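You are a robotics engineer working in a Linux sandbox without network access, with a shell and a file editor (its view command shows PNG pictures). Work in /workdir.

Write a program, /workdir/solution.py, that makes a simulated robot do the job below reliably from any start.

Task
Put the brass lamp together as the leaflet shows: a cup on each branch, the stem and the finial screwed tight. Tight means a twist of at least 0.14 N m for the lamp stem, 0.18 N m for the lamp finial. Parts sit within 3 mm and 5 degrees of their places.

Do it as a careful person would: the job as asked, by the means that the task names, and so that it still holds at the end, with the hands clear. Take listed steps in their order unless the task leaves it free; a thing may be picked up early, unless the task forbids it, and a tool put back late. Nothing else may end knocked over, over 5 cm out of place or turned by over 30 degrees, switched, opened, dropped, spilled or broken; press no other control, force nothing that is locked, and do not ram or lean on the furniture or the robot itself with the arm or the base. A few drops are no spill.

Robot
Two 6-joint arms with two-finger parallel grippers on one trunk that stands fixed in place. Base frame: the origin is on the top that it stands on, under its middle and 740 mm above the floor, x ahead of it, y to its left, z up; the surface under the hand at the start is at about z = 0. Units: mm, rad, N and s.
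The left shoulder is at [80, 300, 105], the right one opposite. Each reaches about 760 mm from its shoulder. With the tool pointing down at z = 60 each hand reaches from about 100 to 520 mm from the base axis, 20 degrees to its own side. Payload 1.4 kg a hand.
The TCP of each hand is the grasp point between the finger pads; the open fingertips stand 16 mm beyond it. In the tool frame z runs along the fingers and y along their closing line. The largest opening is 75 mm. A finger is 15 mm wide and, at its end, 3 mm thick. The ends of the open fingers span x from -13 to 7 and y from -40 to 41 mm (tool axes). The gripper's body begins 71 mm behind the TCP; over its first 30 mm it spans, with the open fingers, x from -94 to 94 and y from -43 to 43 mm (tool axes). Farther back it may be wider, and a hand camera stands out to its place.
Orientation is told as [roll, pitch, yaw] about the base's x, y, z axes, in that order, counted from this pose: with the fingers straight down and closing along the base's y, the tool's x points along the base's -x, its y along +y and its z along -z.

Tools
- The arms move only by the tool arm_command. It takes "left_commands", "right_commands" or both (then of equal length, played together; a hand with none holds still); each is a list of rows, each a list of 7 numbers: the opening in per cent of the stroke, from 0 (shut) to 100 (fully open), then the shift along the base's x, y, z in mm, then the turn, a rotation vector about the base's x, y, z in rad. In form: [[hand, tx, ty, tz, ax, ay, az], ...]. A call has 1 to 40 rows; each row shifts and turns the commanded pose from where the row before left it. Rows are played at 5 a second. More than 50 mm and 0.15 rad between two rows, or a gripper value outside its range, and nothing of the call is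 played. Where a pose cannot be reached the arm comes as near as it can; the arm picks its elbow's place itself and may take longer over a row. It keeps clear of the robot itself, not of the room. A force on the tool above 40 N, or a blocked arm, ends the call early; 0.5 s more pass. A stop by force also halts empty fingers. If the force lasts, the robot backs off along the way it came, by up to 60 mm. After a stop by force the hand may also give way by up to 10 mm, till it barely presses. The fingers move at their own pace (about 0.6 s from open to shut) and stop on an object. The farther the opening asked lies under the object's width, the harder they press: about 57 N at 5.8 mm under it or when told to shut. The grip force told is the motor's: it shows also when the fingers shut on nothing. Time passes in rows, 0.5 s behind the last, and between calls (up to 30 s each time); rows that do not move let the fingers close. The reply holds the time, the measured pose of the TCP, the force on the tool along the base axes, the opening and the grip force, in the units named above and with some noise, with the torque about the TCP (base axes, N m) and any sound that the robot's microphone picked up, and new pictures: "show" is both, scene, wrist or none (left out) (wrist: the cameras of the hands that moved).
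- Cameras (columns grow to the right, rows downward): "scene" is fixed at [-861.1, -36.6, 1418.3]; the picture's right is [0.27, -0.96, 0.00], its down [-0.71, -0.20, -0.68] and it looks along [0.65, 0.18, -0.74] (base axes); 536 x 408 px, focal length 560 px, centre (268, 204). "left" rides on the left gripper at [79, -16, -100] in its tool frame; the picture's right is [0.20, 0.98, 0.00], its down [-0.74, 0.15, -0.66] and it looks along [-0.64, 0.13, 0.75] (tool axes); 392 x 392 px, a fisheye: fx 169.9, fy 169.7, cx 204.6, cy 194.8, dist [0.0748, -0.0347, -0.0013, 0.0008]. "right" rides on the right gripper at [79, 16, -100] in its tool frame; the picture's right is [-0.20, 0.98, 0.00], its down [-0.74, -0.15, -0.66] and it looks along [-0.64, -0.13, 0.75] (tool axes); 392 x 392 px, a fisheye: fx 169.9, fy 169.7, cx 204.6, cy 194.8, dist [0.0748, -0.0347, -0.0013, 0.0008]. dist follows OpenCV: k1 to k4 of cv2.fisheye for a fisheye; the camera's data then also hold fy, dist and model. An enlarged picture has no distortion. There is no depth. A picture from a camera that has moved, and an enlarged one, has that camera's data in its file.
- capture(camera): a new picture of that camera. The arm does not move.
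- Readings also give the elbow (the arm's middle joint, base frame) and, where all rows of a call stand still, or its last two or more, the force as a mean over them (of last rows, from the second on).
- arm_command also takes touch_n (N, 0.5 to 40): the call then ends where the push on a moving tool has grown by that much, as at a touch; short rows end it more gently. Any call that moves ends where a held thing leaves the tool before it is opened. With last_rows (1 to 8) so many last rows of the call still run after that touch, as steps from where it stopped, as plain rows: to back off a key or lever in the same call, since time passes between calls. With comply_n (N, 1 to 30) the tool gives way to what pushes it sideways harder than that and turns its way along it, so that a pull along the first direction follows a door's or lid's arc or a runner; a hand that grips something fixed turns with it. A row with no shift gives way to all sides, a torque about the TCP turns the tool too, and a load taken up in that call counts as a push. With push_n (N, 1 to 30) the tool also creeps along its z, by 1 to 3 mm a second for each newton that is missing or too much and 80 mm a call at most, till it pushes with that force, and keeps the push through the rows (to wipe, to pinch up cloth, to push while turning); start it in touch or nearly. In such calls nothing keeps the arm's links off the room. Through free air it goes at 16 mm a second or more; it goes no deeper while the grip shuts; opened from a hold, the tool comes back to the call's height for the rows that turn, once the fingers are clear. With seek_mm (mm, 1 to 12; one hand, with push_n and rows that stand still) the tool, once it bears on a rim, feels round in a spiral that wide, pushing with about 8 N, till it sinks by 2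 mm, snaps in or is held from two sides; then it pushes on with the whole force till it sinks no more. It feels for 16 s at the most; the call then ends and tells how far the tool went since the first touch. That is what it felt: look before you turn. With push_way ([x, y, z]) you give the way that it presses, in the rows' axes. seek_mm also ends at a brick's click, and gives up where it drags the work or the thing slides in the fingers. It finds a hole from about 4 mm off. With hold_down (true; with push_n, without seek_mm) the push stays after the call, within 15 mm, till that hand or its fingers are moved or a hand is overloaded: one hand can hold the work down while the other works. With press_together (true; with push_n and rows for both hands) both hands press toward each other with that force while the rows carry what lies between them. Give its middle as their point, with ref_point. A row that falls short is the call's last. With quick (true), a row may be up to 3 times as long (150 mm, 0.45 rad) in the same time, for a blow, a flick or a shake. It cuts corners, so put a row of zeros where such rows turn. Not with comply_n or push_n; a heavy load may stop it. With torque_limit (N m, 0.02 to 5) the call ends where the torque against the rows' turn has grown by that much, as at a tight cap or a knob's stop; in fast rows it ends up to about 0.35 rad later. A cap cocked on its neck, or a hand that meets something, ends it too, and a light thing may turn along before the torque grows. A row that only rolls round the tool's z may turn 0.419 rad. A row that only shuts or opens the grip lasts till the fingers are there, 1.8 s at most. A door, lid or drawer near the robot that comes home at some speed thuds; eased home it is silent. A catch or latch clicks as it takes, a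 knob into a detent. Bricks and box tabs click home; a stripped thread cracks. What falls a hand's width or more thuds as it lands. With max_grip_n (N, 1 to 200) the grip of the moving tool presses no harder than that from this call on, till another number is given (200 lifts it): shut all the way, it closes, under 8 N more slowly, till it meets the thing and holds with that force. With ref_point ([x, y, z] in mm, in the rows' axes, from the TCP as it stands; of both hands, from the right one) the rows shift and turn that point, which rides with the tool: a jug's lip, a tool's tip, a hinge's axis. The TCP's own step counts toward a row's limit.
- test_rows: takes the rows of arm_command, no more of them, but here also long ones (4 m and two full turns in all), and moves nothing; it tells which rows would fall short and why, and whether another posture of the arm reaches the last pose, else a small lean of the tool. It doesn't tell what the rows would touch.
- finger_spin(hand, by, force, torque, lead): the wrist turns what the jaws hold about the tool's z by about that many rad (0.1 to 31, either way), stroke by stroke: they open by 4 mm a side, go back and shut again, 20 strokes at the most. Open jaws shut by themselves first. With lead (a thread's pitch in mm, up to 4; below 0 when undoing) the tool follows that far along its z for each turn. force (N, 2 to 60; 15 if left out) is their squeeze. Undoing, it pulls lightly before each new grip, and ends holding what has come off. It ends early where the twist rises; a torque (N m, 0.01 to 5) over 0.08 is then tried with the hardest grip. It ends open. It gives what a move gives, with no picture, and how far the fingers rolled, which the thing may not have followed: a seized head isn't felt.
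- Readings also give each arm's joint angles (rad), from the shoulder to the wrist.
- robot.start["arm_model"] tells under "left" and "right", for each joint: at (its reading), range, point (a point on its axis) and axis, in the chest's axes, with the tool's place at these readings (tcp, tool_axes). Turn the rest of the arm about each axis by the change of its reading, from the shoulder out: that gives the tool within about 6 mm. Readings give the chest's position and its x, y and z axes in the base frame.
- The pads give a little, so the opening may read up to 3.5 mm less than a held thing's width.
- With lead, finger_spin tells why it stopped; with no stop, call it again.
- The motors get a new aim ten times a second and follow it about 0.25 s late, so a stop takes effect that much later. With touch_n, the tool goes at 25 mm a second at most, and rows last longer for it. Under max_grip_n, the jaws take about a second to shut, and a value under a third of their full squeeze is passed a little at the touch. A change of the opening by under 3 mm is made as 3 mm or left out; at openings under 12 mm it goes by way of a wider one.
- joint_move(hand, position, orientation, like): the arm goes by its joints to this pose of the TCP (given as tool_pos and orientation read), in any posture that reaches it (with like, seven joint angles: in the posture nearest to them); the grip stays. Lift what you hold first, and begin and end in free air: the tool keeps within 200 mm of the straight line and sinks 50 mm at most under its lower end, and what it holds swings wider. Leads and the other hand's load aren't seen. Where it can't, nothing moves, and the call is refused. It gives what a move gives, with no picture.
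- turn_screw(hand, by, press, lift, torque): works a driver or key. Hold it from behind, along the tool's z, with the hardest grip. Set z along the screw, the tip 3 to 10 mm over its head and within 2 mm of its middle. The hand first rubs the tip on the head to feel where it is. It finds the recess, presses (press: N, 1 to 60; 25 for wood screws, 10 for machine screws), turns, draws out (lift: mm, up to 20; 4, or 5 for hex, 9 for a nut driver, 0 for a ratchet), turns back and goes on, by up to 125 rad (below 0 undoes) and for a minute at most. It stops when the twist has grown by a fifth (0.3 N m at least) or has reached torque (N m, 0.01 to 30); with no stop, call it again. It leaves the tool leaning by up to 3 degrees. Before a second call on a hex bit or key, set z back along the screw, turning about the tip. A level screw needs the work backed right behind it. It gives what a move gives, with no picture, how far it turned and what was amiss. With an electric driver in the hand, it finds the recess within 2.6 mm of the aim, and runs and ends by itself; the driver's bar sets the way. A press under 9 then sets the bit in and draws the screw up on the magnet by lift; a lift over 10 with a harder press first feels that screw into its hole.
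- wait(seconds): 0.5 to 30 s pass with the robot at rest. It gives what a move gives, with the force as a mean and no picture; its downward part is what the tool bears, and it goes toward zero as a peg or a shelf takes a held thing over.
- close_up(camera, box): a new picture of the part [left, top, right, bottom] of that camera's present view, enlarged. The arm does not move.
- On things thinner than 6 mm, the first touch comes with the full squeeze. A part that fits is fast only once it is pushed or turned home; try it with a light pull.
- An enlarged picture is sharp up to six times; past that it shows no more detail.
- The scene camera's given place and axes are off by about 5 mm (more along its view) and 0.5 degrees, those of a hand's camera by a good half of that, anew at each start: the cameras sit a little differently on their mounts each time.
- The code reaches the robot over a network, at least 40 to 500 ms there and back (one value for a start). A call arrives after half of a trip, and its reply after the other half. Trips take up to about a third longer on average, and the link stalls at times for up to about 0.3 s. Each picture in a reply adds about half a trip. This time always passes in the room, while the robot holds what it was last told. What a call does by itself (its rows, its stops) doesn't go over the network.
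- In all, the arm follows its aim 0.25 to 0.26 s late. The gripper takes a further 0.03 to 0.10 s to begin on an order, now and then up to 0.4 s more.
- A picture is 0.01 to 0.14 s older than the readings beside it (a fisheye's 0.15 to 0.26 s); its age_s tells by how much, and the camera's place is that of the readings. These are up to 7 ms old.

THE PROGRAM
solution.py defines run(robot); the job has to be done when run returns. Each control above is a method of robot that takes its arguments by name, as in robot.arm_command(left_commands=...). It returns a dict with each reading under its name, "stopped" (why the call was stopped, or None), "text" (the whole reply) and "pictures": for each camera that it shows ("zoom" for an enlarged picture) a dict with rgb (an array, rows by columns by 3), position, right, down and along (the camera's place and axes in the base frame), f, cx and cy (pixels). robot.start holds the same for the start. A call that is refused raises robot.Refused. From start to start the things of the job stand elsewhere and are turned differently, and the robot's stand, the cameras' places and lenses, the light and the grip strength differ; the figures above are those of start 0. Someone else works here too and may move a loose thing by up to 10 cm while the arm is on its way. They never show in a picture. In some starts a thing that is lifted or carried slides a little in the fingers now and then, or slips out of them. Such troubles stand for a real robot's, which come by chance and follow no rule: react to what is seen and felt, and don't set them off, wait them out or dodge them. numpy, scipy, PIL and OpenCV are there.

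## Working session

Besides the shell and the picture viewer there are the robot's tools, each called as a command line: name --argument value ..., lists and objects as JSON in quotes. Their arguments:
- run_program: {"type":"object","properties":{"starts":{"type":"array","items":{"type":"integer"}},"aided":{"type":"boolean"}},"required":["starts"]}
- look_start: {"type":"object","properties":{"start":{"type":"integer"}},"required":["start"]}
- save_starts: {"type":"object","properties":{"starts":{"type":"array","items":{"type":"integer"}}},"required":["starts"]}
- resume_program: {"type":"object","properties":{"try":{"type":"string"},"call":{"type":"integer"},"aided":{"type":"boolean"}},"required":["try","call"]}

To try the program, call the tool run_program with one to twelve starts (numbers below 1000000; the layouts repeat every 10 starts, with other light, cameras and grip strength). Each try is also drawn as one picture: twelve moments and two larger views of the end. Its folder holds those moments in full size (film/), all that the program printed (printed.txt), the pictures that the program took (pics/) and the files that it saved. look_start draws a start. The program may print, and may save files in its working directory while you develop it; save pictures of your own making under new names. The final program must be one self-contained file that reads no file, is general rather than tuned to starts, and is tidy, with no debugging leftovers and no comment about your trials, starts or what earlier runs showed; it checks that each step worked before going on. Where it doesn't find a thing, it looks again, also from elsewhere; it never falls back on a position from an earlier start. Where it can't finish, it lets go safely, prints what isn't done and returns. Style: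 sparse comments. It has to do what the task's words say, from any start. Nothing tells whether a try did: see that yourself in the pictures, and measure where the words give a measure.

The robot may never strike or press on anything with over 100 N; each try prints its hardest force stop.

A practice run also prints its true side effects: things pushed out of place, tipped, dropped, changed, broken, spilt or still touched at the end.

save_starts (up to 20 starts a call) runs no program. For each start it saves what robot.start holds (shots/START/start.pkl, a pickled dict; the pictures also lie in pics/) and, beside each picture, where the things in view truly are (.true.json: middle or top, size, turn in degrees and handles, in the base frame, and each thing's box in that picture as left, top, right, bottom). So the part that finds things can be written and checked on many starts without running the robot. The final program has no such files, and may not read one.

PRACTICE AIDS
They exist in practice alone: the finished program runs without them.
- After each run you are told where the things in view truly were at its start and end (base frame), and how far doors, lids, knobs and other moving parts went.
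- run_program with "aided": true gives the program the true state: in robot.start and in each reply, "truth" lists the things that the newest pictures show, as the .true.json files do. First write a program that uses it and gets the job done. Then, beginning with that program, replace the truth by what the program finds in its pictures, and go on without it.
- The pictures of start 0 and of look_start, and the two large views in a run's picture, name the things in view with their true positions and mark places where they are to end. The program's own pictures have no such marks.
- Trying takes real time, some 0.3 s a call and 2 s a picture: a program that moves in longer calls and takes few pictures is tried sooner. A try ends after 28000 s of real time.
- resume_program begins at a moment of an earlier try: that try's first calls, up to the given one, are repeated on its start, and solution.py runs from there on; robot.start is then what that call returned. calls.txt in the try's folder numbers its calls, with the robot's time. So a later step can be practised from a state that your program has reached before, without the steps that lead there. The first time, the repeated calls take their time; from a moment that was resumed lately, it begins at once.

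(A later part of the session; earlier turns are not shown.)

```bash
cd /workdir/src; cat c_vision.py d_body.py e_belief.py
```

```text
# ---------------------------------------------------------------- pictures

class View:
    """A picture with its camera; T is the camera's pose as told."""

    def __init__(self, picture):
        self.rgb = np.ascontiguousarray(picture['rgb'])
        self.h, self.w = self.rgb.shape[:2]
        self.f, self.centre = picture['f'], np.array([picture['cx'], picture['cy']])
        self.dist = picture.get('dist') if picture.get('model') == 'fisheye' else None
        u, _, v = np.linalg.svd(np.array([picture[k] for k in ('right', 'down', 'along')]).T)
        self.T = pose(u @ v, picture['position'])
        self._tensor, self._maps = None, {}

    def bend(self, t):
        return t * np.polyval([*self.dist[::-1], 1], t * t)

    def project(self, P):
        """Pixel indices of points given in the camera's frame."""
        if self.dist is None:
            xy = P[..., :2] / np.maximum(P[..., 2:], 1.)
        else:
            xy = unit(P[..., :2]) * self.bend(np.arctan2(norm(P[..., :2]), P[..., 2]))[..., None]
        return self.f * xy + self.centre - .5

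    def rays(self, pixels):
        xy = (np.asarray(pixels, float) + .5 - self.centre) / self.f
        if self.dist is None:
            return unit(np.concatenate([xy, np.ones_like(xy[..., :1])], -1))
        grid = np.linspace(0, 1.4, 141)
        t = np.interp(norm(xy), self.bend(grid), grid)[..., None]
        return np.concatenate([unit(xy) * np.sin(t), np.cos(t)], -1)

    def inside(self, u, border=3):
        return (u > border).all(-1) & (u < [self.w - 1 - border, self.h - 1 - border]).all(-1)

    def box_for(self, P, border):
        """The box whose enlargement shows the points P (camera frame)."""
        size = np.array([self.w, self.h])
        if self.dist is None:
            u = np.clip(self.project(P) + .5, 0, size)
            half = np.clip((np.ptp(u, axis=0) / size).max() * (.5 + border), 1 / 14, .5) * size
            middle = np.clip((u.min(0) + u.max(0)) / 2, half, size - half)
            return np.r_[middle - half, middle + half]
        xy = np.clip(P[:, :2] / np.maximum(P[:, 2:], 1.), -1.5, 1.5)
        middle = (xy.min(0) + xy.max(0)) / 2
        wanted = np.r_[middle, max(np.ptp(xy, axis=0).max() * (.5 + border), .17)]
        shape = np.array([(-1, -.3), (1, -.3), (-1, .3), (1, .3)])

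        def miss(box):
            rays = self.rays(box[:2] + box[2] * shape - .5)
            corners = rays[:, :2] / rays[:, 2:]
            return np.r_[(corners.min(0) + corners.max(0)) / 2, np.ptp(corners, axis=0).max() / 2] - wanted

        box = least_squares(miss, np.r_[self.project(np.r_[middle, 1.]), 20.], bounds=([0, 0, 10], [*size, 190])).x
        return np.clip(box[:2] + box[2] * shape[[0, 3]], 0, size).ravel()

    def tensor(self):
        """Colour gradient tensor, relative to the local brightness."""
        if self._tensor is None:
            image = cv2.GaussianBlur(self.rgb.astype(np.float32), (0, 0), .8)
            level = cv2.GaussianBlur(image.mean(2), (0, 0), 8) + 40
            gx, gy = (cv2.Scharr(image, -1, *d) / (32 * level[..., None]) for d in ((1, 0), (0, 1)))
            self._tensor = np.dstack([(gx * gx).sum(2), (gx * gy).sum(2), (gy * gy).sum(2)])
        return self._tensor

    def edge_maps(self, scale):
        """Edge strength in eight directions, on a grid coarser by scale."""
        if scale not in self._maps:
            xx, xy, yy = self.tensor().transpose(2, 0, 1)
            size = np.sqrt(xx + yy)
            sharp = np.maximum(size - .7 * cv2.GaussianBlur(size, (0, 0), 2.5) - .01, 0)
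            strength, direction = sharp / (sharp + .03), np.arctan2(2 * xy, xx - yy)
            maps = []
            for k in range(8):
                m = strength * np.maximum(np.cos(direction - k * np.pi / 4), 0) ** 2
                m = cv2.dilate(m.astype(np.float32), np.ones((scale | 1, scale | 1), np.uint8))
                m = cv2.GaussianBlur(m, (0, 0), .6 * scale)[::scale, ::scale]
                maps.append(m - .5 * cv2.blur(m, (9, 9)))
            self._maps[scale] = np.array(maps)
        return self._maps[scale]

    def peaks(self, u, n, reach):
        """Offsets and strengths of the edges met along the normals n from the pixels u."""
        steps = np.arange(-reach - 1, reach + 2, dtype=np.float32)
        t = n[:, ::-1] * [-1, 1]
        tensor = 0
        for side in (-1.5, 0, 1.5):
            at = ((u + side * t)[:, None] + steps[:, None] * n[:, None]).astype(np.float32)
            tensor = tensor + cv2.remap(self.tensor(), at, None, cv2.INTER_LINEAR) / 3
        c2, s2 = (n[:, :1] ** 2 - n[:, 1:] ** 2), 2 * n[:, :1] * n[:, 1:]
        g = np.sqrt(np.maximum((tensor[..., 0] - tensor[..., 2]) * c2 + 2 * tensor[..., 1] * s2, 0))
        a, b, c = g[:, :-2], g[:, 1:-1], g[:, 2:]
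        curve = np.maximum(2 * b - a - c, 1e-9)
        offsets = steps[1:-1] + np.clip((c - a) / (2 * curve), -.5, .5)
        size = np.maximum(np.minimum(b, 5 * curve) - .015, 0)
        strength = np.where((b >= a) & (b > c), size / (size + .05), 0)
        best = np.argsort(-strength, 1)[:, :5]
        return np.take_along_axis(offsets, best, 1), np.take_along_axis(strength, best, 1)


def visible_edges(view, shape, T, others=()):
    """The edges of a shape at pose T (camera frame) that neither it nor the others hide."""
    eye = inv(T)[:3, 3]
    p, m, out, use, contour = shape.candidates(eye)
    P = apply(T, p)
    index = np.flatnonzero(use & (P[:, 2] > 15) & view.inside(view.project(P)))
    probe = p[index] + .25 * out[index] + .4 * unit(eye - p[index])
    seen = ~shape.hides(eye, probe)
    for other, S in others:
        back = inv(S)
        seen[seen] = ~other.hides(back[:3, 3], apply(back @ T, probe[seen]))
    index = index[seen]
    return p[index], m[index], contour[index], index


def linearise(view, T, p, m):
    """Pixels, image normals and the pixel shift along them for a twist of the shape."""
    P, M = apply(T, p), m @ T[:3, :3].T
    gain = view.f / (P[:, 2] * norm(M[:, :2]))
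    return view.project(P), unit(M[:, :2]), np.c_[m, np.cross(p, m)] * gain[:, None]


def slide(view, u, n, reach, scale):
    """Edge score for each shift of the pixels u within reach, and the grid's half width."""
    maps = view.edge_maps(scale)
    r = int(np.ceil(reach / scale))
    padded = np.pad(maps, ((0, 0), (r, r + 1), (r, r + 1)))
    channel = np.round(np.arctan2(n[:, 1], n[:, 0]) / (np.pi / 8)).astype(int) % 8
    score = np.zeros((2 * r + 1, 2 * r + 1), np.float32)
    for k, (x, y) in zip(channel, np.round(u / scale).astype(int)):
        score += padded[k, y:y + 2 * r + 1, x:x + 2 * r + 1]
    return score / max(len(u), 1), r


class Fit:
    """A shape's pose in the camera's frame, the information on its twist, and the share of edges found."""

    def __init__(self, T, info=np.zeros((6, 6)), quality=0., count=0):
        self.T, self.info, self.quality, self.count = T, info, quality, count


def refine(view, shape, T, prior, cov, others=(), widths=(3., 2., 1.3, .9, .7)):
    stiffness = np.linalg.inv(cov)
    for width in widths:
        p, m, contour, _ = visible_edges(view, shape, T, others)
        if len(p) < 12:
            return Fit(T)
        u, n, J = linearise(view, T, p, m)
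        offsets, strength = view.peaks(u, n, int(3 * width + 2))
        share = np.where(contour, 1., .6)
        away, d = untwist(inv(prior) @ T), np.zeros(6)
        for _ in range(6):
            w = strength * np.exp(-.5 * ((offsets - (J @ d)[:, None]) / width) ** 2)
            total = w.sum(1)
            weight = share * total / (total + .25) / (3 * width ** 2)
            info = J.T @ (J * weight[:, None])
            pull = J.T @ (weight * (w * offsets).sum(1) / (total + 1e-9))
            d = np.linalg.solve(info + stiffness, pull - stiffness @ away)
        T = T @ twist(d)
    found = w.max(1) / (w.max(1) + .15)
    return Fit(T, info, (share * found).sum() / share.sum(), len(p))


def fit(view, shape, prior, cov, others=(), tries=3):
    """Fits a shape near its prior pose (camera frame): a search over shifts, then all six freedoms."""
    p, m, _, _ = visible_edges(view, shape, prior, others)
    if len(p) < 12:
        return Fit(prior)
    u, n, J = linearise(view, prior, p, m)
    centre = p.mean(0)
    P = apply(prior, centre)
    lever = prior[:3, :3] @ np.c_[np.eye(3), -skew(centre)]
    G = view.f / P[2] * np.c_[np.eye(2), -P[:2] / P[2]] @ lever
    S = G @ cov @ G.T
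    gain = cov @ G.T @ np.linalg.inv(S)
    rest = cov - gain @ G @ cov
    blur = np.sqrt(((J @ rest) * J).sum(1).mean())
    reach = min(3 * np.sqrt(np.linalg.eigvalsh(S).max()), 150) + 2
    scale = int(np.clip(max(blur, reach / 30), 1, 4))
    pick = slice(None, None, 1 + len(u) // 500)
    score, r = slide(view, u[pick], n[pick], reach, scale)
    grid = np.dstack(np.meshgrid(*[np.arange(-r, r + 1) * scale] * 2))
    score = score * np.exp(-.02 * ((grid @ np.linalg.inv(S + 4 * np.eye(2))) * grid).sum(2))
    tops = (score >= cv2.dilate(score, np.ones((5, 5), np.uint8))) & (score >= .7 * score.max())
    starts = grid[tops][np.argsort(-score[tops])[:tries]]
    first = float(np.clip(blur, 1.5, 6))
    widths = [w for w in (6., 4., 2.8, 2.) if w < first * 1.3] + [1.4, 1., .7]
    fits = [refine(view, shape, prior @ twist(gain @ s), prior, cov, others, widths) for s in starts]
    return max(fits, key=lambda f: f.quality, default=Fit(prior))
# ---------------------------------------------------------------- the robot's build

SIDES = {'left': 1, 'right': -1}
DOWN = np.diag([-1., 1., -1.])
LOW = np.array([-2.583, -1.536, .53, -1.536, .33, -2.059])
HIGH = np.array([2.583, 2.059, 3.054, 1.536, 2.81, 2.059])
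AXES = (2, 1, 1, 1, 0, 2)
ZEROS = np.array([0, 0, 1, 1, 1, 0]) * np.pi / 2
LINKS = np.array([(0, 0, 0), (20, 0, 0), (0, 0, 264), (245, 0, 60), (0, 0, -74), (0, 0, 0)])
TOOL = pose(DOWN, (-44, 0, -166.3))
STROKE = 75.


def chain(base, q):
    """The frames of the six links and the tool, for any array of joint angles."""
    q = np.asarray(q, float) - ZEROS
    c, s, T, frames = np.cos(q), np.sin(q), base, []
    for k, axis in enumerate(AXES):
        step = np.zeros(q.shape[:-1] + (4, 4))
        i, j = (axis + 1) % 3, (axis + 2) % 3
        step[..., axis, axis] = step[..., 3, 3] = 1
        step[..., i, i] = step[..., j, j] = c[..., k]
        step[..., j, i], step[..., i, j], step[..., :3, 3] = s[..., k], -s[..., k], LINKS[k]
        frames.append(T := T @ step)
    return np.stack(frames + [T @ TOOL], -3)


def joint_axes(frames):
    return np.stack([frames[..., k, :3, axis] for k, axis in enumerate(AXES)], -2)


def joint_steps(frames):
    """The turns of the joints that shift the tool by a millimetre along x, y and z."""
    axes = joint_axes(frames)
    J = np.concatenate([np.cross(axes, frames[..., 6:, :3, 3] - frames[..., :6, :3, 3]) / 1000, axes], -1)
    return np.linalg.solve(J @ np.swapaxes(J, -1, -2) + .015 ** 2 * np.eye(6), J[..., :3]) / 1000


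def solve(base, T):
    """Joint angles for any array of tool poses; nan where out of reach."""
    W = inv(base) @ T @ inv(TOOL)
    x, y, z = np.moveaxis(W[..., :3, 3], -1, 0)
    turn = np.arctan2(y, x)
    c, s = np.cos(turn)[..., None], np.sin(turn)[..., None]
    ahead, aside = c * W[..., 0, :3] + s * W[..., 1, :3], c * W[..., 1, :3] - s * W[..., 0, :3]
    pitch = np.arctan2(ahead[..., 2], W[..., 2, 2])
    u, v = np.hypot(x, y) - 20 + 74 * np.sin(pitch), z + 74 * np.cos(pitch)
    forearm = np.hypot(245, 60)
    k = (u * u + v * v - 264 ** 2 - forearm ** 2) / (2 * 264 * forearm)
    bend = np.arccos(np.where(np.abs(k) < 1, k, np.nan))
    q1 = np.arctan2(u, v) - np.arctan2(forearm * np.sin(bend), 264 + forearm * k)
    q2 = bend + np.arctan2(60, 245)
    return np.stack([turn, q1, q2, pitch + np.pi - q1 - q2, np.arccos(np.clip(aside[..., 2], -1, 1)),
                     np.arctan2(aside[..., 0], aside[..., 1])], -1)


def leeway(q):
    """How far the joints are from their stops."""
    return np.nan_to_num(np.minimum(q - LOW, HIGH - q).min(-1), nan=-9)


def beads(a, b, radius, gap=None):
    """A row of balls (x, y, z, radius) from a to b."""
    n = int(np.ceil(norm(np.subtract(b, a)) / (gap or radius))) + 1
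    return np.c_[np.linspace(a, b, n), np.full(n, radius)]


def finger_balls():
    rows = []
    for z in (14.5, 12, 9, 5.5, 1.5, -3, -8, -14, -21, -29, -38, -50):
        r = np.interp(z, (-52, -10, 16), (10.5, 3.3, 1.5))
        back = np.interp(z, (-50, -40, -28, -10, 16), (-92, -53, -37, -20, 2.5))
        y = .04 * (16 - z) + r
        rows.append(beads((7.3 - r, y, z), (min(back + r, 7.3 - r), y, z), r, 1.5 * r + .5))
    return np.vstack(rows)


FINGER = finger_balls()
PALM = np.vstack([beads((-84, y, -71), (-2, y, -71), 12, 14) for y in (-30, -15, 0, 15, 30)]
                 + [beads((-44, 0, -100), (-44, 0, -165), 32, 22), beads((-80, -10, -92), (-80, 10, -92), 16)])
LIMBS = {0: beads((0, 0, -90), (12, 0, 0), 45, 30),
         1: np.vstack([beads((0, 0, 50), (0, 0, 220), 35, 28), beads((0, -14, 264), (0, 14, 264), 44)]),
         2: np.vstack([beads((20, 0, 55), (190, 0, 60), 34, 28), beads((245, -10, 60), (245, 10, 60), 38)]),
         3: np.vstack([beads((50, 0, -74), (66, 0, -74), 37), beads((20, 0, -25), (50, 0, -45), 30)])}
MAST = np.vstack([beads((0, 0, 10), (-5, 0, 50), 56), beads((-5, 0, 85), (-155, 0, 560), 30, 24), beads((-155, 0, 560), (-155, 0, 720), 40)])


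def hand_balls(opening, eye):
    """The fingers, the palm and the camera on its stalk, in the tool's frame."""
    finger = FINGER + [0, opening / 2, 0, 0]
    stalk = np.array([-10, 0, -114, 8]) + np.arange(9)[:, None] / 8 * np.r_[eye + [16, 0, 107], 0]
    stalk[-1, 3] = 17
    return np.vstack([finger, finger * [1, -1, 1, 1], PALM, stalk])


def moved(T, balls):
    """Balls carried by any array of poses."""
    centres = balls[:, :3] @ np.swapaxes(T[..., :3, :3], -1, -2) + T[..., None, :3, 3]
    return np.concatenate([centres, np.broadcast_to(balls[:, 3:], centres.shape[:-1] + (1,))], -1)


class Balls:
    """Balls as something that blocks the view."""

    def __init__(self, balls):
        self.balls = balls

    def hides(self, eye, points):
        c, d = self.balls[:, :3] - eye, points - eye
        length = norm(d)[:, None]
        along = np.clip(unit(d) @ c.T, 0, length)
        miss = (c * c).sum(1) - 2 * along * (unit(d) @ c.T) + along ** 2
        return ((miss < self.balls[:, 3] ** 2) & (along < length) & (norm(c) > self.balls[:, 3] + 12)).any(1)
# ---------------------------------------------------------------- what is believed about poses

class Belief:
    """One Kalman filter over the poses of things, of the cameras and the arms' errors."""

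    def __init__(self):
        self.P, self.members = np.zeros((0, 0)), []

    def add(self, member, cov):
        n = len(self.P)
        self.members.append(member)
        self.P = np.pad(self.P, (0, len(cov)))
        self.P[n:, n:] = cov
        return slice(n, len(self.P))

    def relative(self, a, b):
        """The pose of b in a (None: the table's frame) and its Jacobian."""
        if a is None:
            return b.T, adjoint(inv(b.T)) @ b.jacobian()
        return inv(a.T) @ b.T, adjoint(inv(b.T)) @ (b.jacobian() - a.jacobian())

    def expect(self, a, b):
        T, H = self.relative(a, b)
        return T, H @ self.P @ H.T

    def absorb(self, a, b, best, info, noise):
        """Takes in a fit whose most likely pose, under the expectation widened by noise, is best."""
        total = np.zeros(len(self.P))
        for _ in range(3):
            T, H = self.relative(a, b)
            S = H @ self.P @ H.T + noise
            K = self.P @ H.T @ np.linalg.inv(S)
            step = K @ (untwist(inv(T) @ best) + H @ total) - total
            total += step
            for member in self.members:
                member.nudge(step[member.index])
        self.P -= K @ (S - np.linalg.inv(np.linalg.inv(S) + info)) @ K.T
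        self.P = (self.P + self.P.T) / 2

    def measure(self, a, b, seen, info):
        noise = spread(.02, .02)
        T, S = self.expect(a, b)
        d = np.linalg.solve(np.linalg.inv(S + noise) + info, info @ untwist(inv(T) @ seen))
        self.absorb(a, b, T @ twist(d), info, noise)


class Frame:
    """An uncertain pose, fixed to a parent frame or to the table."""

    def __init__(self, belief, parent, local, cov):
        self.belief, self.parent, self.local = belief, parent, local
        self.index = belief.add(self, cov)

    @property
    def T(self):
        return self.parent.T @ self.local if self.parent else self.local

    def nudge(self, d):
        self.local = self.local @ twist(d)

    def jacobian(self):
        J = self.parent.jacobian() if self.parent else np.zeros((6, len(self.belief.P)))
        J[:, self.index] += adjoint(self.T)
        return J

    def loosen(self, cov):
        self.belief.P[self.index, self.index] += cov

    def reset(self, parent, local, cov):
        self.parent, self.local = parent, local
        self.belief.P[self.index] = self.belief.P[:, self.index] = 0
        self.loosen(cov)

    def attach(self, parent, cov):
        """Stays where it is, but rides on parent from now on."""
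        self.local, H = self.belief.relative(parent, self)
        self.parent, P = parent, self.belief.P
        P[self.index] = H @ P
        P[:, self.index] = P @ H.T
        self.loosen(cov)
```

```bash
cd /workdir/src; cat f_arm.py g_world.py
```

```text
# ---------------------------------------------------------------- an arm

WANDER = np.array([.07, .06, .06, .1, .1, .1]) * DEG


class Arm:
    """Readings, commands and the errors between the read and the true pose of one arm."""

    def __init__(self, robot, belief, side):
        self.robot, self.belief, self.side = robot, belief, side
        self.told_base = shift(60, 300 * SIDES[side], 105)
        self.base = Frame(belief, None, self.told_base, spread(2, (.5, 1.1, .4)))
        # joint offsets, their give under load, a shift of the tool, and offsets that change with each move
        self.errors = np.zeros(21)
        self.errors[9:11] = .5 * DEG
        sizes = np.r_[.4, .6, .6, 3.5, 2, 2.5, 0, .25, .2, .3, .35, .2] * DEG
        self.index = belief.add(self, np.diag(np.r_[sizes, 11, 6, 5, WANDER] ** 2))
        self.q, self.held, self.load, self.calibrated = None, None, 0., False
        self.note(robot.start)
        self.aim, self.opening = self.read.copy(), self.width
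        self.view = View(robot.start['pictures'][side])
        self.mount = inv(self.read) @ self.view.T
        self.camera = Frame(belief, self, self.mount, spread(2.5, .4))

    def nudge(self, d):
        self.errors += d

    def weight(self, frames):
        """The torque of the hand's weight and its load about each joint (N m)."""
        mass = np.array([-44, 0, -90, 1.]) + self.load * np.array([0, 0, 0, 1])
        lever = frames[..., 6:, :3, :] @ mass - mass[3] * frames[..., :6, :3, 3]
        return (np.cross(lever, [0, 0, -.01]) * joint_axes(frames)).sum(-1)

    def loosen(self, factor):
        part = slice(self.index.stop - 6, self.index.stop)
        self.belief.P[part, part] += factor * np.diag(WANDER ** 2)

    def offsets(self, q):
        e, frames = self.errors, chain(self.told_base, q)
        return e[:6] + e[6:12] * self.weight(frames) + joint_steps(frames) @ e[12:15] + e[15:]

    def lagging(self, q):
        """How many rows the joints need to follow each step of a list of readings."""
        steps = joint_steps(chain(self.told_base, q)) @ self.errors[12:15]
        return np.nan_to_num(np.abs(np.diff(steps, axis=0)).max(1)) / .02

    def frames(self, q):
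        """The true frames of the links at the joint readings q."""
        return chain(self.base.T, q + self.offsets(q))

    def joints(self, T, rounds=1):
        """The joint readings at which the tool truly has the pose T."""
        aim = shift(*-self.errors[12:15]) @ T
        for _ in range(rounds):
            q = solve(self.base.T, aim) - self.errors[:6]
            aim = T @ np.linalg.inv(self.frames(q)[..., 6, :, :]) @ aim
        bent = solve(self.base.T, T)[..., 2:3] > .36
        return np.where(bent, solve(self.base.T, aim) - self.errors[:6], np.nan)

    @property
    def T(self):
        return self.frames(self.q)[6]

    def jacobian(self):
        frames, told = self.frames(self.q), chain(self.told_base, self.q)
        screws = np.c_[np.cross(frames[:6, :3, 3], joint_axes(frames)), joint_axes(frames)].T
        J = self.base.jacobian()
        J[:, self.index] = np.c_[screws, screws * self.weight(told), screws @ joint_steps(told), screws]
        return J

    def balls(self, q, opening):
        """The hand and the links as balls, for any array of joint readings."""
        frames = self.frames(q)
        hand = moved(frames[..., 6, :, :], hand_balls(opening, self.mount[:3, 3]))
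        return np.concatenate([hand] + [moved(frames[..., k, :, :], b) for k, b in LIMBS.items()], -2)

    def set_read(self, T):
        q = solve(self.told_base, T)
        if np.isnan(q).any():
            return
        if self.q is not None:
            travel = np.abs(q - self.q)
            keep = np.exp(-travel / .3 - norm(travel) / 2)
            P, part = self.belief.P, slice(self.index.stop - 6, self.index.stop)
            self.errors[15:] *= keep
            P[part] *= keep[:, None]
            P[:, part] *= keep
            P[part, part] += np.diag(WANDER ** 2 * (1 - keep ** 2))
        self.read, self.q = T, q

    def note(self, reply):
        reading = {key[len(self.side) + 1:]: value for key, value in reply.items() if key.startswith(self.side + '_')}
        self.set_read(pose(Rotation.from_euler('xyz', reading['orientation']).as_matrix() @ DOWN, reading['tool_pos']))
        self.width, self.squeeze = reading['grip_width'], reading['gripper_force']
        self.force = np.array(reading.get('mean force', reading['contact_force']))
        self.torque = np.array(reading['wrist_torque'])

    def play(self, poses, rest=0, trust=.5, **options):
        """Commands the read poses, a row each; tells why the call was stopped, if it was."""
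        poses = list(poses) or [self.aim]
        poses += poses[-1:] * rest
        for first in range(0, len(poses), 40):
            rows, last = [], self.aim
            for T in poses[first:first + 40]:
                step = np.r_[T[:3, 3] - last[:3, 3], rotvec(T[:3, :3] @ last[:3, :3].T)]
                rows.append([float(np.clip(100 * self.opening / STROKE, 0, 100))] + step.tolist())
                last = T
            self.reply = self.robot.arm_command(**{self.side + '_commands': rows}, **options)
            self.note(self.reply)
            self.aim = last
            if self.reply['stopped']:
                self.aim = self.read.copy()
                return self.reply['stopped']
        lag = untwist(inv(self.aim) @ self.read)
        self.aim = self.aim @ twist(lag * trust * np.repeat([1, .5], 3))

    def paced(self, start, goal, mm):
        """The read poses of a straight joint move, a row each, easing in and out."""
        dense = densify(np.array([start, goal]), .01)
        T = chain(self.told_base, dense)[:, 6]
        turn = norm(Rotation.from_matrix(T[1:, :3, :3] @ T[:-1, :3, :3].transpose(0, 2, 1)).as_rotvec())
        cost = np.max([norm(np.diff(T[:, :3, 3], axis=0)) / mm, turn / .12, np.abs(np.diff(dense, axis=0)).max(1) / .15,
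                       self.lagging(dense)], 0)
        length = np.r_[0, np.cumsum(cost + 1e-9)]
        ramp = np.arange(1, int(length[-1]) + 3.)
        pace = np.minimum(1, .4 * np.minimum(ramp, ramp[::-1]))
        while pace.sum() < length[-1]:
            pace = np.insert(pace, len(pace) // 2, 1.)
        share = np.interp(np.cumsum(pace) / pace.sum() * length[-1], length, np.linspace(0, 1, len(dense)))
        return list(chain(self.told_base, start + share[:, None] * (goal - start))[:, 6])

    def follow(self, path):
        """Runs through a list of joint readings."""
        start = solve(self.told_base, self.aim)
        path = [self.q if np.isnan(start).any() else start, *path]
        return self.play([T for a, b in zip(path, path[1:]) for T in self.paced(a, b, 26 if self.held else 40)], rest=1)

    def glide(self, *goals, mm=8., rad=.05, **options):
        """Moves the tool along straight lines through true poses."""
        q = self.joints(np.array(goals), 3)
        if leeway(q).min() < -.025:
            return 'out of reach'
        poses = [self.aim]
        for goal, rows in zip(chain(self.told_base, q)[:, 6], self.lagging(np.vstack([self.q, q]))):
            start = poses[-1]
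            d = untwist(inv(start) @ goal)
            n = int(np.ceil(max(norm(d[:3]) / mm, norm(d[3:]) / rad, rows, 1e-3)))
            poses += [start @ twist(d * k / n) for k in range(1, n + 1)]
        return self.play(poses[1:], **options)

    def grip(self, opening, **options):
        self.opening = opening
        return self.play([], trust=0, **options)

    def hold(self, thing):
        self.held, self.load, self.held_width = thing, MASS[thing.kind] if thing else 0., self.width

    def still_holds(self):
        return self.width > max(1.5, .4 * self.held_width)


def densify(path, step):
    counts = np.ceil(np.abs(np.diff(path, axis=0)).max(1) / step + 1e-9).astype(int)
    return np.vstack([path[:1]] + [np.linspace(a, b, n + 1)[1:] for a, b, n in zip(path, path[1:], counts)])
# ---------------------------------------------------------------- the room

SURFACE = {kind: shape.surface(3. if shape.radius > 100 else 2.) for kind, shape in SHAPES.items()}
LEAFLET_POINTS = LEAFLET.surface(7.)
TREES = {kind: cKDTree(points) for kind, points in SURFACE.items()}
CARGO = {kind: np.pad(shape.surface(5.), ((0, 0), (0, 1))) for kind, shape in SHAPES.items()}


def about(shape, T, cov):
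    """A covariance of moves about a shape's middle along the table's axes, as one of its twists."""
    A = adjoint(inv(T) @ shift(*apply(T, shape.middle)))
    return A @ cov @ A.T


class Thing(Frame):
    def __init__(self, belief, kind, T, cov):
        super().__init__(belief, None, T, cov)
        self.kind, self.seat, self.seats = kind, None, {}
        self.propped, self.moves, self.trust = False, 0, 1.

    @property
    def shape(self):
        return SHAPES[self.kind]

    @property
    def middle(self):
        return apply(self.T, self.shape.middle)

    @property
    def lift(self):
        """How far it must be raised to come free."""
        return JOINTS[self.kind][2] + 12 if isinstance(self.parent, Thing) else 25

    def moved_from(self, T):
        ends = self.shape.hull if self.kind == 'branch' else self.shape.hull * EZ
        return norm(apply(self.T, ends) - apply(T, ends)).max()

    def freedom(self, mm, degrees):
        """The covariance of a small move; a thing on the table stays on it."""
        flat = not (self.parent or self.propped)
        return about(self.shape, self.T, spread(mm * np.array([1, 1, .02 ** flat]), degrees * np.array([.02 ** flat, .02 ** flat, 1])))


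class World:
    def __init__(self, robot):
        self.robot, self.belief = robot, Belief()
        self.arms = {side: Arm(robot, self.belief, side) for side in SIDES}
        self.view = View(robot.start['pictures']['scene'])
        self.camera = Frame(self.belief, None, self.view.T, spread((5, 5, 9), .55))
        self.table = Frame(self.belief, None, np.eye(4), spread(0, 0))
        self.things, self.rng = [], np.random.default_rng(1)
        self.leaflet = self.wall = self.edges = self.last_seen = None
        # the tool's pose in the step under way, those at which steps failed, and the failures in a row
        self.attempt, self.failed, self.setbacks = None, [], 0

    @property
    def foot(self):
        return next((t for t in self.things if t.kind == 'foot'), None)

    @property
    def held(self):
        return [arm.held for arm in self.arms.values() if arm.held]

    @property
    def props(self):
        return [apply(self.leaflet.T, LEAFLET_POINTS)] if self.leaflet else []

    @property
    def planes(self):
        return [np.r_[-self.wall.T[:3, 0], self.wall.T[:3, 0] @ self.wall.T[:3, 3]]] if self.wall else []

    @property
    def focus(self):
        return self.foot.middle if self.foot else np.mean([t.middle for t in self.things] + [[350, 0, 60]], 0)

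    def other(self, arm):
        return next(a for a in self.arms.values() if a is not arm)

    def forget(self, thing):
        """Drops a thing that is not where it was believed to be."""
        self.things.remove(thing)
        self.last_seen = thing.middle
        if thing.seat:
            thing.seat.part, thing.seat.done = None, False

    def margin(self, points):
        """How far points lie inside the table's edge."""
        return -(points[..., :2] @ self.edges[:, :2].T + self.edges[:, 2]).max(-1)

    def enlarge(self, arm, points, border=.12):
        """A close-up of these points from an arm's camera or (None) the scene's."""
        eye = arm or self
        box = eye.view.box_for(apply(inv(eye.camera.T), points), border)
        reply = self.robot.close_up(camera=arm.side if arm else 'scene', box=box.tolist())
        view = View(reply['pictures']['zoom'])
        if arm:
            arm.set_read(view.T @ inv(arm.mount))
        return view

    def blockers(self, camera, thing):
        """What may stand between a camera and a thing."""
        back, eye = inv(camera.T), camera.T[:3, 3]
        ray = unit(thing.middle - eye)
        others = [(t.shape, back @ t.T) for t in self.things if t is not thing
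                  and norm(np.cross(t.middle - eye, ray)) < t.shape.radius + thing.shape.radius]
        balls = np.vstack([arm.balls(arm.q, arm.width) for arm in self.arms.values()])
        near = norm(np.cross(balls[:, :3] - eye, ray)) < balls[:, 3] + thing.shape.radius
        return others + [(Balls(balls[near] + [0, 0, 0, .7]), back)]

    def study(self, arm, view, thing, least=.42):
        """Fits a thing in a picture and takes the fit in, if it is good."""
        camera = (arm or self).camera
        others = self.blockers(camera, thing)
        for again in (False, True):
            prior, cov = self.belief.expect(camera, thing)
            sight = np.r_[inv(prior)[:3, 3], 0, 0, 0]
            noise = spread(.12, .15) + np.outer(sight, sight) * (.003 if arm else .006) ** 2
            found = fit(view, thing.shape, prior, cov + noise, others)
            d = untwist(inv(prior) @ found.T)
            found.surprise = np.sqrt(d @ np.linalg.solve(cov + noise, d))
            found.good = found.quality > least
            trace('study', self, arm, view, thing, prior, found)
            if again or not found.good or found.surprise < 3.5:
                break
            for mover in {arm, thing.parent} & set(self.arms.values()):
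                mover.loosen(found.surprise ** 2 / 4)
            thing.loosen(thing.freedom(.1 * found.surprise, .15 * found.surprise))
        if found.good:
            self.belief.absorb(camera, thing, found.T, found.info, noise)
        return found

    def outline(self, arm, thing):
        """Points that enclose a thing, wherever it may be."""
        _, cov = self.belief.expect((arm or self).camera, thing)
        doubt = 2 * np.sqrt(np.diag(cov)[:3].max())
        hull = thing.shape.hull
        return apply(thing.T, hull + doubt * unit(hull - thing.shape.middle))

    def look(self, arm, *things, points=None, least=.42):
        view = self.enlarge(arm, np.vstack([self.outline(arm, t) for t in things]) if points is None else points)
        return [self.study(arm, view, t, least).good for t in things]


class Space:
    """Tells how far an arm, with what it holds, stays clear of the rest."""

    def __init__(self, world, arm, without=(), extra=()):
        self.arm, self.planes, self.failed = arm, world.planes, world.failed
        things = [t for t in world.things if t not in without and t is not arm.held]
        self.parts = cKDTree(np.vstack([apply(t.T, SURFACE[t.kind]) for t in things] + list(extra) + [[0, 0, -999]]))
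        self.props = cKDTree(np.vstack(world.props + [[0, 0, -999]]))
        other = world.other(arm)
        self.balls = MAST if other in without else np.vstack([other.balls(other.q, other.width), MAST])

    def gap(self, balls, far=30.):
        """The clearance of any array of sets of balls, up to far."""
        centres, radii = balls[..., :3], balls[..., 3]
        gaps = np.minimum(centres[..., 2] - radii + 1.5, far)
        for plane in self.planes:
            gaps = np.minimum(gaps, centres @ plane[:3] + plane[3] - radii)
        for group in (radii < 6, radii >= 6):
            if group.any():
                reach = radii[group].max() + far
                for tree, doubt in ((self.parts, 0), (self.props, 4)):
                    d = tree.query(centres[group], distance_upper_bound=reach + doubt)[0]
                    gaps[group] = np.minimum(gaps[group], d - radii[group] - doubt)
        flat = centres.reshape(-1, 3)
        low, high = flat.min(0) - 50 - far, flat.max(0) + 50 + far
        near = self.balls[((self.balls[:, :3] + self.balls[:, 3:] > low) & (self.balls[:, :3] - self.balls[:, 3:] < high)).all(1)]
        if len(near):
            d = cdist(flat, near[:, :3]) - near[:, 3]
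            gaps = np.minimum(gaps, d.min(1).reshape(radii.shape) - radii - 8)
        return gaps.min(-1)

    def clearance(self, q, opening, cargo=None, far=30.):
        """The clearance at joint readings q; cargo are balls in the tool's frame."""
        arm, q = self.arm, np.atleast_2d(q)
        frames = arm.frames(q)
        hand = hand_balls(opening, arm.mount[:3, 3])
        balls = moved(frames[:, 6], hand if cargo is None else np.vstack([hand, cargo]))
        limbs = {k: moved(frames[:, k], b) for k, b in LIMBS.items()}
        gaps = self.gap(np.concatenate([balls, limbs[1], limbs[2], limbs[3]], 1), far)
        coarse = np.concatenate([balls[:, :2 * len(FINGER):7], balls[:, 2 * len(FINGER):len(hand)], balls[:, len(hand)::9]], 1)
        coarse = coarse[:, coarse[0, :, 3] < 30]
        own = np.concatenate([limbs[0], limbs[1], limbs[2][:, :-2]], 1)
        d = norm(coarse[:, :, None, :3] - own[:, None, :, :3]) - coarse[:, :, None, 3] - own[:, None, :, 3]
        return np.minimum(gaps, 4 * (d.min((1, 2)) - 5))


def cargo_of(thing, grip):
    return moved(grip, CARGO[thing.kind])


def waypoints(arm, ends, rng):
    """Joint readings above, behind and between the two ends of a move."""
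    poses = []
    for _ in range(260):
        share = rng.choice([0, 1, rng.random()])
        T = arm.frames(ends[0] + share * (ends[1] - ends[0]))[6]
        out, size = unit((T[:3, 3] - arm.base.T[:3, 3]) * [1, 1, 0]), rng.uniform(.1, 1)
        turn = rot(np.cross(out, EZ) * rng.uniform(0, size) + rng.normal(size=3) * .15 * size)
        step = EZ * rng.uniform(100, 240) - out * rng.uniform(-40, 160) + rng.normal(size=3) * 50
        poses.append(pose(turn @ T[:3, :3], T[:3, 3] + size * step))
    for T in arm.frames(ends)[:, 6]:
        poses += [shift(*d * way) @ T for d in (20, 45, 80) for way in (EZ, -T[:3, 2], unit(EZ - T[:3, 2]))]
    lifted = [q + [0, -back, back - up, up / 2, 0, 0] for q in ends for back, up in ((.15, .1), (.3, .25), (.55, .45))]
    stray = ends[rng.integers(2, size=60)] + rng.normal(size=(60, 6)) * [.4, .3, .3, .4, .3, .5] - [0, .3, 0, 0, 0, 0]
    q = np.vstack([arm.joints(np.array(poses), 0), np.clip(np.vstack([lifted, stray]), LOW + .05, HIGH - .05)])
    return q[leeway(q) > .02]


def find_path(space, start, goal, opening, cargo):
    """A list of joint readings from start to goal that keeps clear, or None."""
    ends, rng = np.array([start, goal]), np.random.default_rng()

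    def height(q):
        balls = moved(space.arm.frames(q)[:, 6], hand_balls(opening, space.arm.mount[:3, 3]))
        return (balls[..., 2] - balls[..., 3]).min(1)

    tight, low = space.clearance(ends, opening, cargo) - .5, height(ends) - 2

    def usable(q, margin):
        away = np.abs(q[:, None] - ends).max(2)
        need = np.minimum((tight + 3 * margin * np.maximum(away - .03, 0)).min(1), margin)
        floor = np.minimum((low + 12 * margin * np.maximum(away - .12, 0)).min(1), 62)
        return (height(q) >= floor) & (space.clearance(q, opening, cargo, margin) >= need)

    def free(a, b, margin):
        q = densify(np.array([a, b]), .035)
        return all(usable(q[k::4], margin).all() for k in (2, 0, 1, 3) if k < len(q))

    def way_out(q):
        for _ in range(9):
            steps = q + unit(rng.normal(size=(40, 6))) * [.07, .07, .09, .14, .14, .14]
            gaps = space.clearance(steps, opening, cargo, 32)
            best = np.argmax(gaps + .1 * np.minimum(height(steps), 90) - 99 * (leeway(steps) < 0))
            yield (q := steps[best])
            if gaps[best] > 30:
                break

    if free(start, goal, 14):
        return [start, goal]
    for margin in (14, 11, 7):
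        q = waypoints(space.arm, ends, rng)
        q = np.vstack([ends, *way_out(start), *way_out(goal)] + [part[usable(part, margin + 3)] for part in np.array_split(q, 8)])
        cost, excess = norm((q[:, None] - q) * [1.3, 1.3, 1, .6, .5, .3]), np.maximum(height(q) - low.max() - 30, 0)
        cost = cost + .4 * cost ** 2 + .1 + .002 * (excess[:, None] + excess)
        cost[0, 1] = cost[1, 0] = np.inf
        checked = set()
        for _ in range(150):
            before, path = dijkstra(cost, indices=0, return_predecessors=True)[1], [1]
            while before[path[0]] >= 0:
                path.insert(0, before[path[0]])
            if path[0] != 0:
                break
            for a, b in set(zip(path, path[1:])) - checked:
                if not free(q[a], q[b], margin):
                    alike = np.exp(-(norm(q - q[a])[:, None] ** 2 + norm(q - q[b]) ** 2) / .2)
                    cost += .3 * (alike + alike.T)
                    cost[a, b] = cost[b, a] = np.inf
                    break
                checked.add((a, b))
            else:
                for k in path[1:-1]:
                    if free(q[path[path.index(k) - 1]], q[path[path.index(k) + 1]], margin + 2):
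                        path.remove(k)
                return list(q[path])
```

```bash
cd /workdir/src; cat h_moves.py i_grasps.py
```

```text
# ---------------------------------------------------------------- moving about

FOLDED = ((-.5, 1.75, 1.3, np.pi / 2, 0), (-.75, 1.9, 1.45, np.pi / 2, 0))


class Trouble(Exception):
    """A step did not work."""


def travel(world, arm, goal):
    """Takes the arm to the joint readings goal on a free path; a folded arm swings round high up."""
    cargo = cargo_of(arm.held, arm.held.local) if arm.held else None
    space, opening, path = Space(world, arm), max(arm.opening, arm.width), None
    folded = [min(norm(np.array(FOLDED) - q[1:])) < .15 for q in (arm.q, goal)]
    if any(folded) and abs(goal[0] - arm.q[0]) > .5:
        via = np.r_[goal[0], arm.q[1:]] if folded[0] else np.r_[arm.q[0], goal[1:]]
        if space.clearance(via, opening, cargo)[0] > 20:
            legs = [find_path(space, a, b, opening, cargo) for a, b in ((arm.q, via), (via, goal))]
            path = legs[0] + legs[1][1:] if all(legs) else None
    path = path or find_path(space, arm.q, goal, opening, cargo)
    if path is None:
        raise Trouble('no free path')
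    stopped = arm.follow(path[1:])
    if stopped:
        raise Trouble(stopped)


def viewpoints(world, arm, target, distance, margin, height):
    """Joint readings from which the camera sees the target past the fingers."""
    rng, poses = world.rng, []
    for _ in range(200):
        R = rz(heading(target - arm.base.T[:3, 3]) + rng.normal() * .7) @ ry(-rng.uniform(0, 1.2)) @ rz(rng.uniform(-1.9, 1.9)) @ DOWN
        ray = unit([rng.uniform(-.4, .15), rng.uniform(-.3, .3), 1])
        poses.append(pose(R, target - R @ (arm.mount[:3, 3] + ray * rng.uniform(*distance))))
    q = arm.joints(np.array(poses))
    q = q[leeway(q) > .08]
    balls = arm.balls(q, arm.opening)[:, :2 * len(FINGER) + len(PALM) + 9]
    q = q[(balls[..., 2] - balls[..., 3]).min(1) > height]
    return q[Space(world, arm).clearance(q, arm.opening, far=margin + 5) > margin] if len(q) else q


def go_to_any(world, arm, choices):
    for q in choices[:4]:
        try:
            travel(world, arm, q)
            return True
        except Trouble:
            pass
    return False


def calibrate(world, arm):
    """Looks at the foot from varied postures to learn the arm's errors."""
    seen, good = [arm.q], 0
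    for _ in range(16):
        q = viewpoints(world, arm, world.foot.middle, *(((200, 330), 45, 100) if good < 2 else ((170, 300), 25, 80)))
        if len(q) and go_to_any(world, arm, q[np.argsort(.45 * norm(q - arm.q) - cdist(q, seen).min(1))]):
            seen.append(arm.q)
            good += world.look(arm, world.foot)[0]
        if good == 10:
            break
    if good < 4:
        raise Trouble('the hand camera does not see the foot')
    arm.calibrated = True
    trace('calibrated', arm.side, good, arm.errors[:12] / DEG, arm.errors[12:15], untwist(inv(arm.told_base) @ arm.base.T) / [1, 1, 1, DEG, DEG, DEG])


def prepare(world, arm):
    """Calibrates an arm before its first work; tells whether that was due."""
    if arm.calibrated:
        return False
    make_room(world, arm, world.foot.middle)
    calibrate(world, arm)
    return True


def park(world, arm, least=0.):
    """Folds an arm up where it is out of the way, swung round by at least least."""
    q = np.array([(a, *rest) for a in np.arange(-120, 121, 15) * DEG for rest in FOLDED])
    q = q[(Space(world, arm).clearance(q, arm.opening, far=45) > 40) & (np.abs(q[:, 0] - arm.q[0]) >= least)]
    balls = arm.balls(q, arm.opening)
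    busy = np.array([world.focus, world.other(arm).base.T[:3, 3] / 3 + [150, 0, 0]])
    room = norm(balls[:, :, None, :2] - busy[:, :2]).min((1, 2))
    sights = world.focus + world.rng.normal(size=(60, 3)) * [70, 70, 40]
    cost = [Balls(b).hides(world.camera.T[:3, 3], sights).mean() for b in balls] - np.minimum(room, 300) / 200 + .3 * np.abs(q[:, 0])
    if len(q) and np.abs(arm.q - q[np.argmin(cost)]).max() > .1:
        go_to_any(world, arm, q[np.argsort(cost)])


def make_room(world, arm, *places):
    """Parks the other arm if it is near these places."""
    other = world.other(arm)
    way = np.vstack([beads(arm.base.T[:3, 3], p, 50) for p in places])
    if cdist(other.balls(other.q, other.width)[:2 * len(FINGER) + len(PALM), :2], way[:, :2]).min() < 200:
        park(world, other)


def settle(arm, goal, tolerance=.5, tries=4):
    """Brings the tool to the true pose goal in short, slow steps."""
    for _ in range(tries):
        stopped = arm.glide(goal, mm=2.5, rad=.03, trust=.7)
        miss = norm(arm.T[:3, 3] - goal[:3, 3])
        if stopped or miss < tolerance:
            break
    return miss
# ---------------------------------------------------------------- choosing grasps

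# where a part may be pinched: point, closing line, width, merit
PINCHES = dict(
    branch=[((0, 0, 39), EY, 5.6, 6), ((21, 0, 39), EY, 5.6, 2), ((76.3, 0, 27), EY, 5.6, -2), ((76.3, 0, 26), EX, 7.4, -3),
            ((0, 0, 20), EX, 13.7, -2), ((21, 0, 39.3), EZ, 7.4, -2), ((59, 0, 11.8), EZ, 7.3, -2)]
    + [((76.3, 0, 43.5), rz(a * DEG) @ EX, 7.1, -7) for a in range(0, 180, 30)],
    cup=[((0, 0, 28.5), EY, 45.5, 4), ((0, 0, 3), EY, 23.8, -6)],
    dish=[((0, 0, 6), EY, 59, 4)],
    spacer=[((0, 0, 11), EY, 35.6, 4), ((11, 0, 11), EZ, 22, -3)],
    bowl=[((0, 0, 16), EY, 22, 4)],
    stem=[((0, 0, 46), EY, 29, 4), ((0, 0, 74), EY, 27.8, 0), ((0, 0, 6), EY, 32, -4), ((0, 0, 100), EY, 7, -9)],
    finial=[((0, 0, 8), EY, 26, 4), ((0, 0, 32), EY, 23.6, 1), ((0, 0, 29), EZ, 58, -7)],
)
# where on the pads: point in the tool's frame, merit
PADS = (((1, 0, 4), 2), ((3, 0, 9), 1), ((4.5, 0, 12.5), -1), ((4.8, 0, 14.3), -4))
SPINS = np.array([pose(rz(a)) for a in np.arange(0, 360, 10) * DEG])
SKEWS = np.array([-12, 12, -24, 24]) * DEG
PLAY = 16.


class Grasps:
    """Tool poses G in a part's frame that pinch it."""

    def __init__(self, kind, G, width, merit):
        self.kind, self.G, self.width, self.merit = kind, np.array(G), np.array(width), np.array(merit)

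    def only(self, which):
        return Grasps(self.kind, self.G[which], self.width[which], self.merit[which])


def grasps_of(kind):
    rows, tree = [], TREES[kind]
    for point, closing, width, merit in PINCHES[kind]:
        balls = hand_balls(width + 7, np.array([79, 0, -100]))
        for line in (closing, -closing) if kind == 'branch' or closing is EZ else (closing,):
            for a in np.arange(0, 360, 10) * DEG:
                ahead = rot(line * a) @ (EX if closing is EZ else EZ)
                R = np.c_[np.cross(line, ahead), line, ahead]
                shown = R[:, 0] @ (SHAPES[kind].middle - point) > 15
                for pad, bonus in PADS:
                    G = pose(R, point - R @ pad)
                    b = moved(G, balls)
                    if (tree.query(b[:, :3], distance_upper_bound=40)[0] - b[:, 3]).min() > 2.5:
                        rows.append((G, width, merit + bonus + 1.5 * shown))
    return Grasps(kind, *zip(*rows))


GRASPS = {kind: grasps_of(kind) for kind in PINCHES}


def backed(T, distance):
    """Tool poses drawn back from a part, between straight up and along the fingers."""
    up = EZ - T[..., :3, 1] * T[..., 2:3, 1]
    B = T.copy()
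    B[..., :3, 3] += distance * unit(.8 * up - T[..., :3, 2])
    return B


def raised(T, height):
    return shift(z=height) @ T


class Stop:
    """The ways an arm can come to a part at the pose T with open fingers, and lift it by rise.

    tools[g, s] is grasp g in its variant s: spun about a round part, or askew on one that will turn into line."""

    def __init__(self, space, grasps, T, rise, askew=False):
        self.space, self.arm, self.grasps, self.T, self.rise = space, space.arm, grasps, T, rise
        kind = grasps.kind
        if kind != 'branch':
            T = T @ pose(rz(heading(T[2, :2]))) @ SPINS
        tools = T.reshape(-1, 4, 4) @ grasps.G[:, None]
        turns = [np.zeros(3)]
        if askew and (kind == 'branch' or kind in ('stem', 'finial') and abs(self.T[2, 2]) < .5):
            turns += [a * axis for a in SKEWS for axis in ([EZ, self.T[:3, 0]] if kind == 'branch' else [EZ])]
        self.skew = np.repeat(norm(np.array(turns)), tools.shape[1])
        pinch = tools[..., :3, :] @ [3, 0, 9, 1]
        tools = np.array([pose(rot(turn)) @ tools for turn in turns])
        tools[..., :3, 3] += pinch - tools[..., :3, :] @ [3, 0, 9, 1]
        tools = np.concatenate(tools, 1)
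        self.tools, self.hope, self.known = tools, np.full(tools.shape[:2], -np.inf), {}
        may = np.nonzero((tools[..., 2, :] @ [-44, 0, -120, 1] > 36) & (tools[..., 2, 3] > 2))
        room = np.full(len(may[0]), 9.)
        for way in (lambda t: raised(t, rise), lambda t: backed(t, 30), lambda t: t):
            may, room = tuple(k[room > .05] for k in may), room[room > .05]
            q = self.arm.joints(way(tools[may]), 0)
            room = np.minimum(room, leeway(q))
        self.hope[may] = np.where(room > .05, 16 * np.minimum(room, .25) - 8 * np.abs(tools[may][:, 2, 1]) - 1.5 * np.abs(q[:, 4] - 1.57)
                                  - .6 * np.abs(q[:, 5]) - 18 * self.skew[may[1]], -np.inf)
        for F in space.failed:
            alike = np.exp(((tools[..., :3, :3] * F[:3, :3]).sum((-1, -2)) - 3) / .12)
            self.hope -= 6 * alike * (norm(tools[..., :3, 3] - F[:3, 3]) < 30)

    def opening(self, g, s):
        return min(self.grasps.width[g] + PLAY + 30 * self.skew[s], STROKE)

    def gap(self, g, s):
        if (g, s) not in self.known:
            T, opening = self.tools[g, s], self.opening(g, s)
            way = np.array([T, backed(T, 10), backed(T, 30), raised(T, self.rise)])
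            balls = moved(inv(self.T) @ way[:3], hand_balls(opening, self.arm.mount[:3, 3]))
            gap = (TREES[self.grasps.kind].query(balls[..., :3], distance_upper_bound=30)[0] - balls[..., 3]).min() * 1.5
            for part in (way[:1], way[2:]):
                if gap > 2.5:
                    q = self.arm.joints(part)
                    gap = min(gap, self.space.clearance(q, opening, far=10).min()) if leeway(q).min() > .03 else 0
            self.known[g, s] = gap
        return self.known[g, s]

    def best(self, g, least=-np.inf):
        """The score and the variant that suit grasp g best."""
        top, variant = least, None
        for s in np.argsort(-self.hope[g])[:24]:
            if self.hope[g, s] + 7 <= top + .5 or self.hope[g, s] == -np.inf:
                break
            gap = self.gap(g, s)
            if gap > 2.5 and self.hope[g, s] + .7 * gap > top:
                top, variant = self.hope[g, s] + .7 * gap, s
        return top, variant


class InHand:
    """Stands for the first stop when the thing is held already."""

    def __init__(self, arm):
        self.arm, self.hope = arm, np.zeros((1, 1))
        self.grasps = Grasps(arm.held.kind, [inv(arm.held.local)], [arm.width], [6])

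    def best(self, g, least):
        return 7, 0


class Anywhere:
    """Stands for a second stop that any grasp suits."""
    hope = np.zeros((1, 1))

    def best(self, g, least):
        return 0, 0


ANYWHERE = Anywhere()


class Leg:
    """One carry: the grasp g that serves best at both stops, with its variants i and j."""

    def __init__(self, first, second, least=-20.):
        self.first, self.second, self.arm, self.score, self.g = first, second, first.arm, least, None
        merit = first.grasps.merit
        onward = second.hope.max(1) + 0 * merit
        hope = merit + first.hope.max(1) + onward
        for g in np.argsort(-hope):
            if hope[g] + 14 <= self.score + 1:
                break
            a, i = first.best(g, self.score - merit[g] - onward[g] - 7)
            if i is not None:
                b, j = second.best(g, self.score - merit[g] - a)
                if j is not None:
                    self.score, self.g, self.i, self.j = merit[g] + a + b, g, i, j

    def __bool__(self):
        return self.g is not None
```

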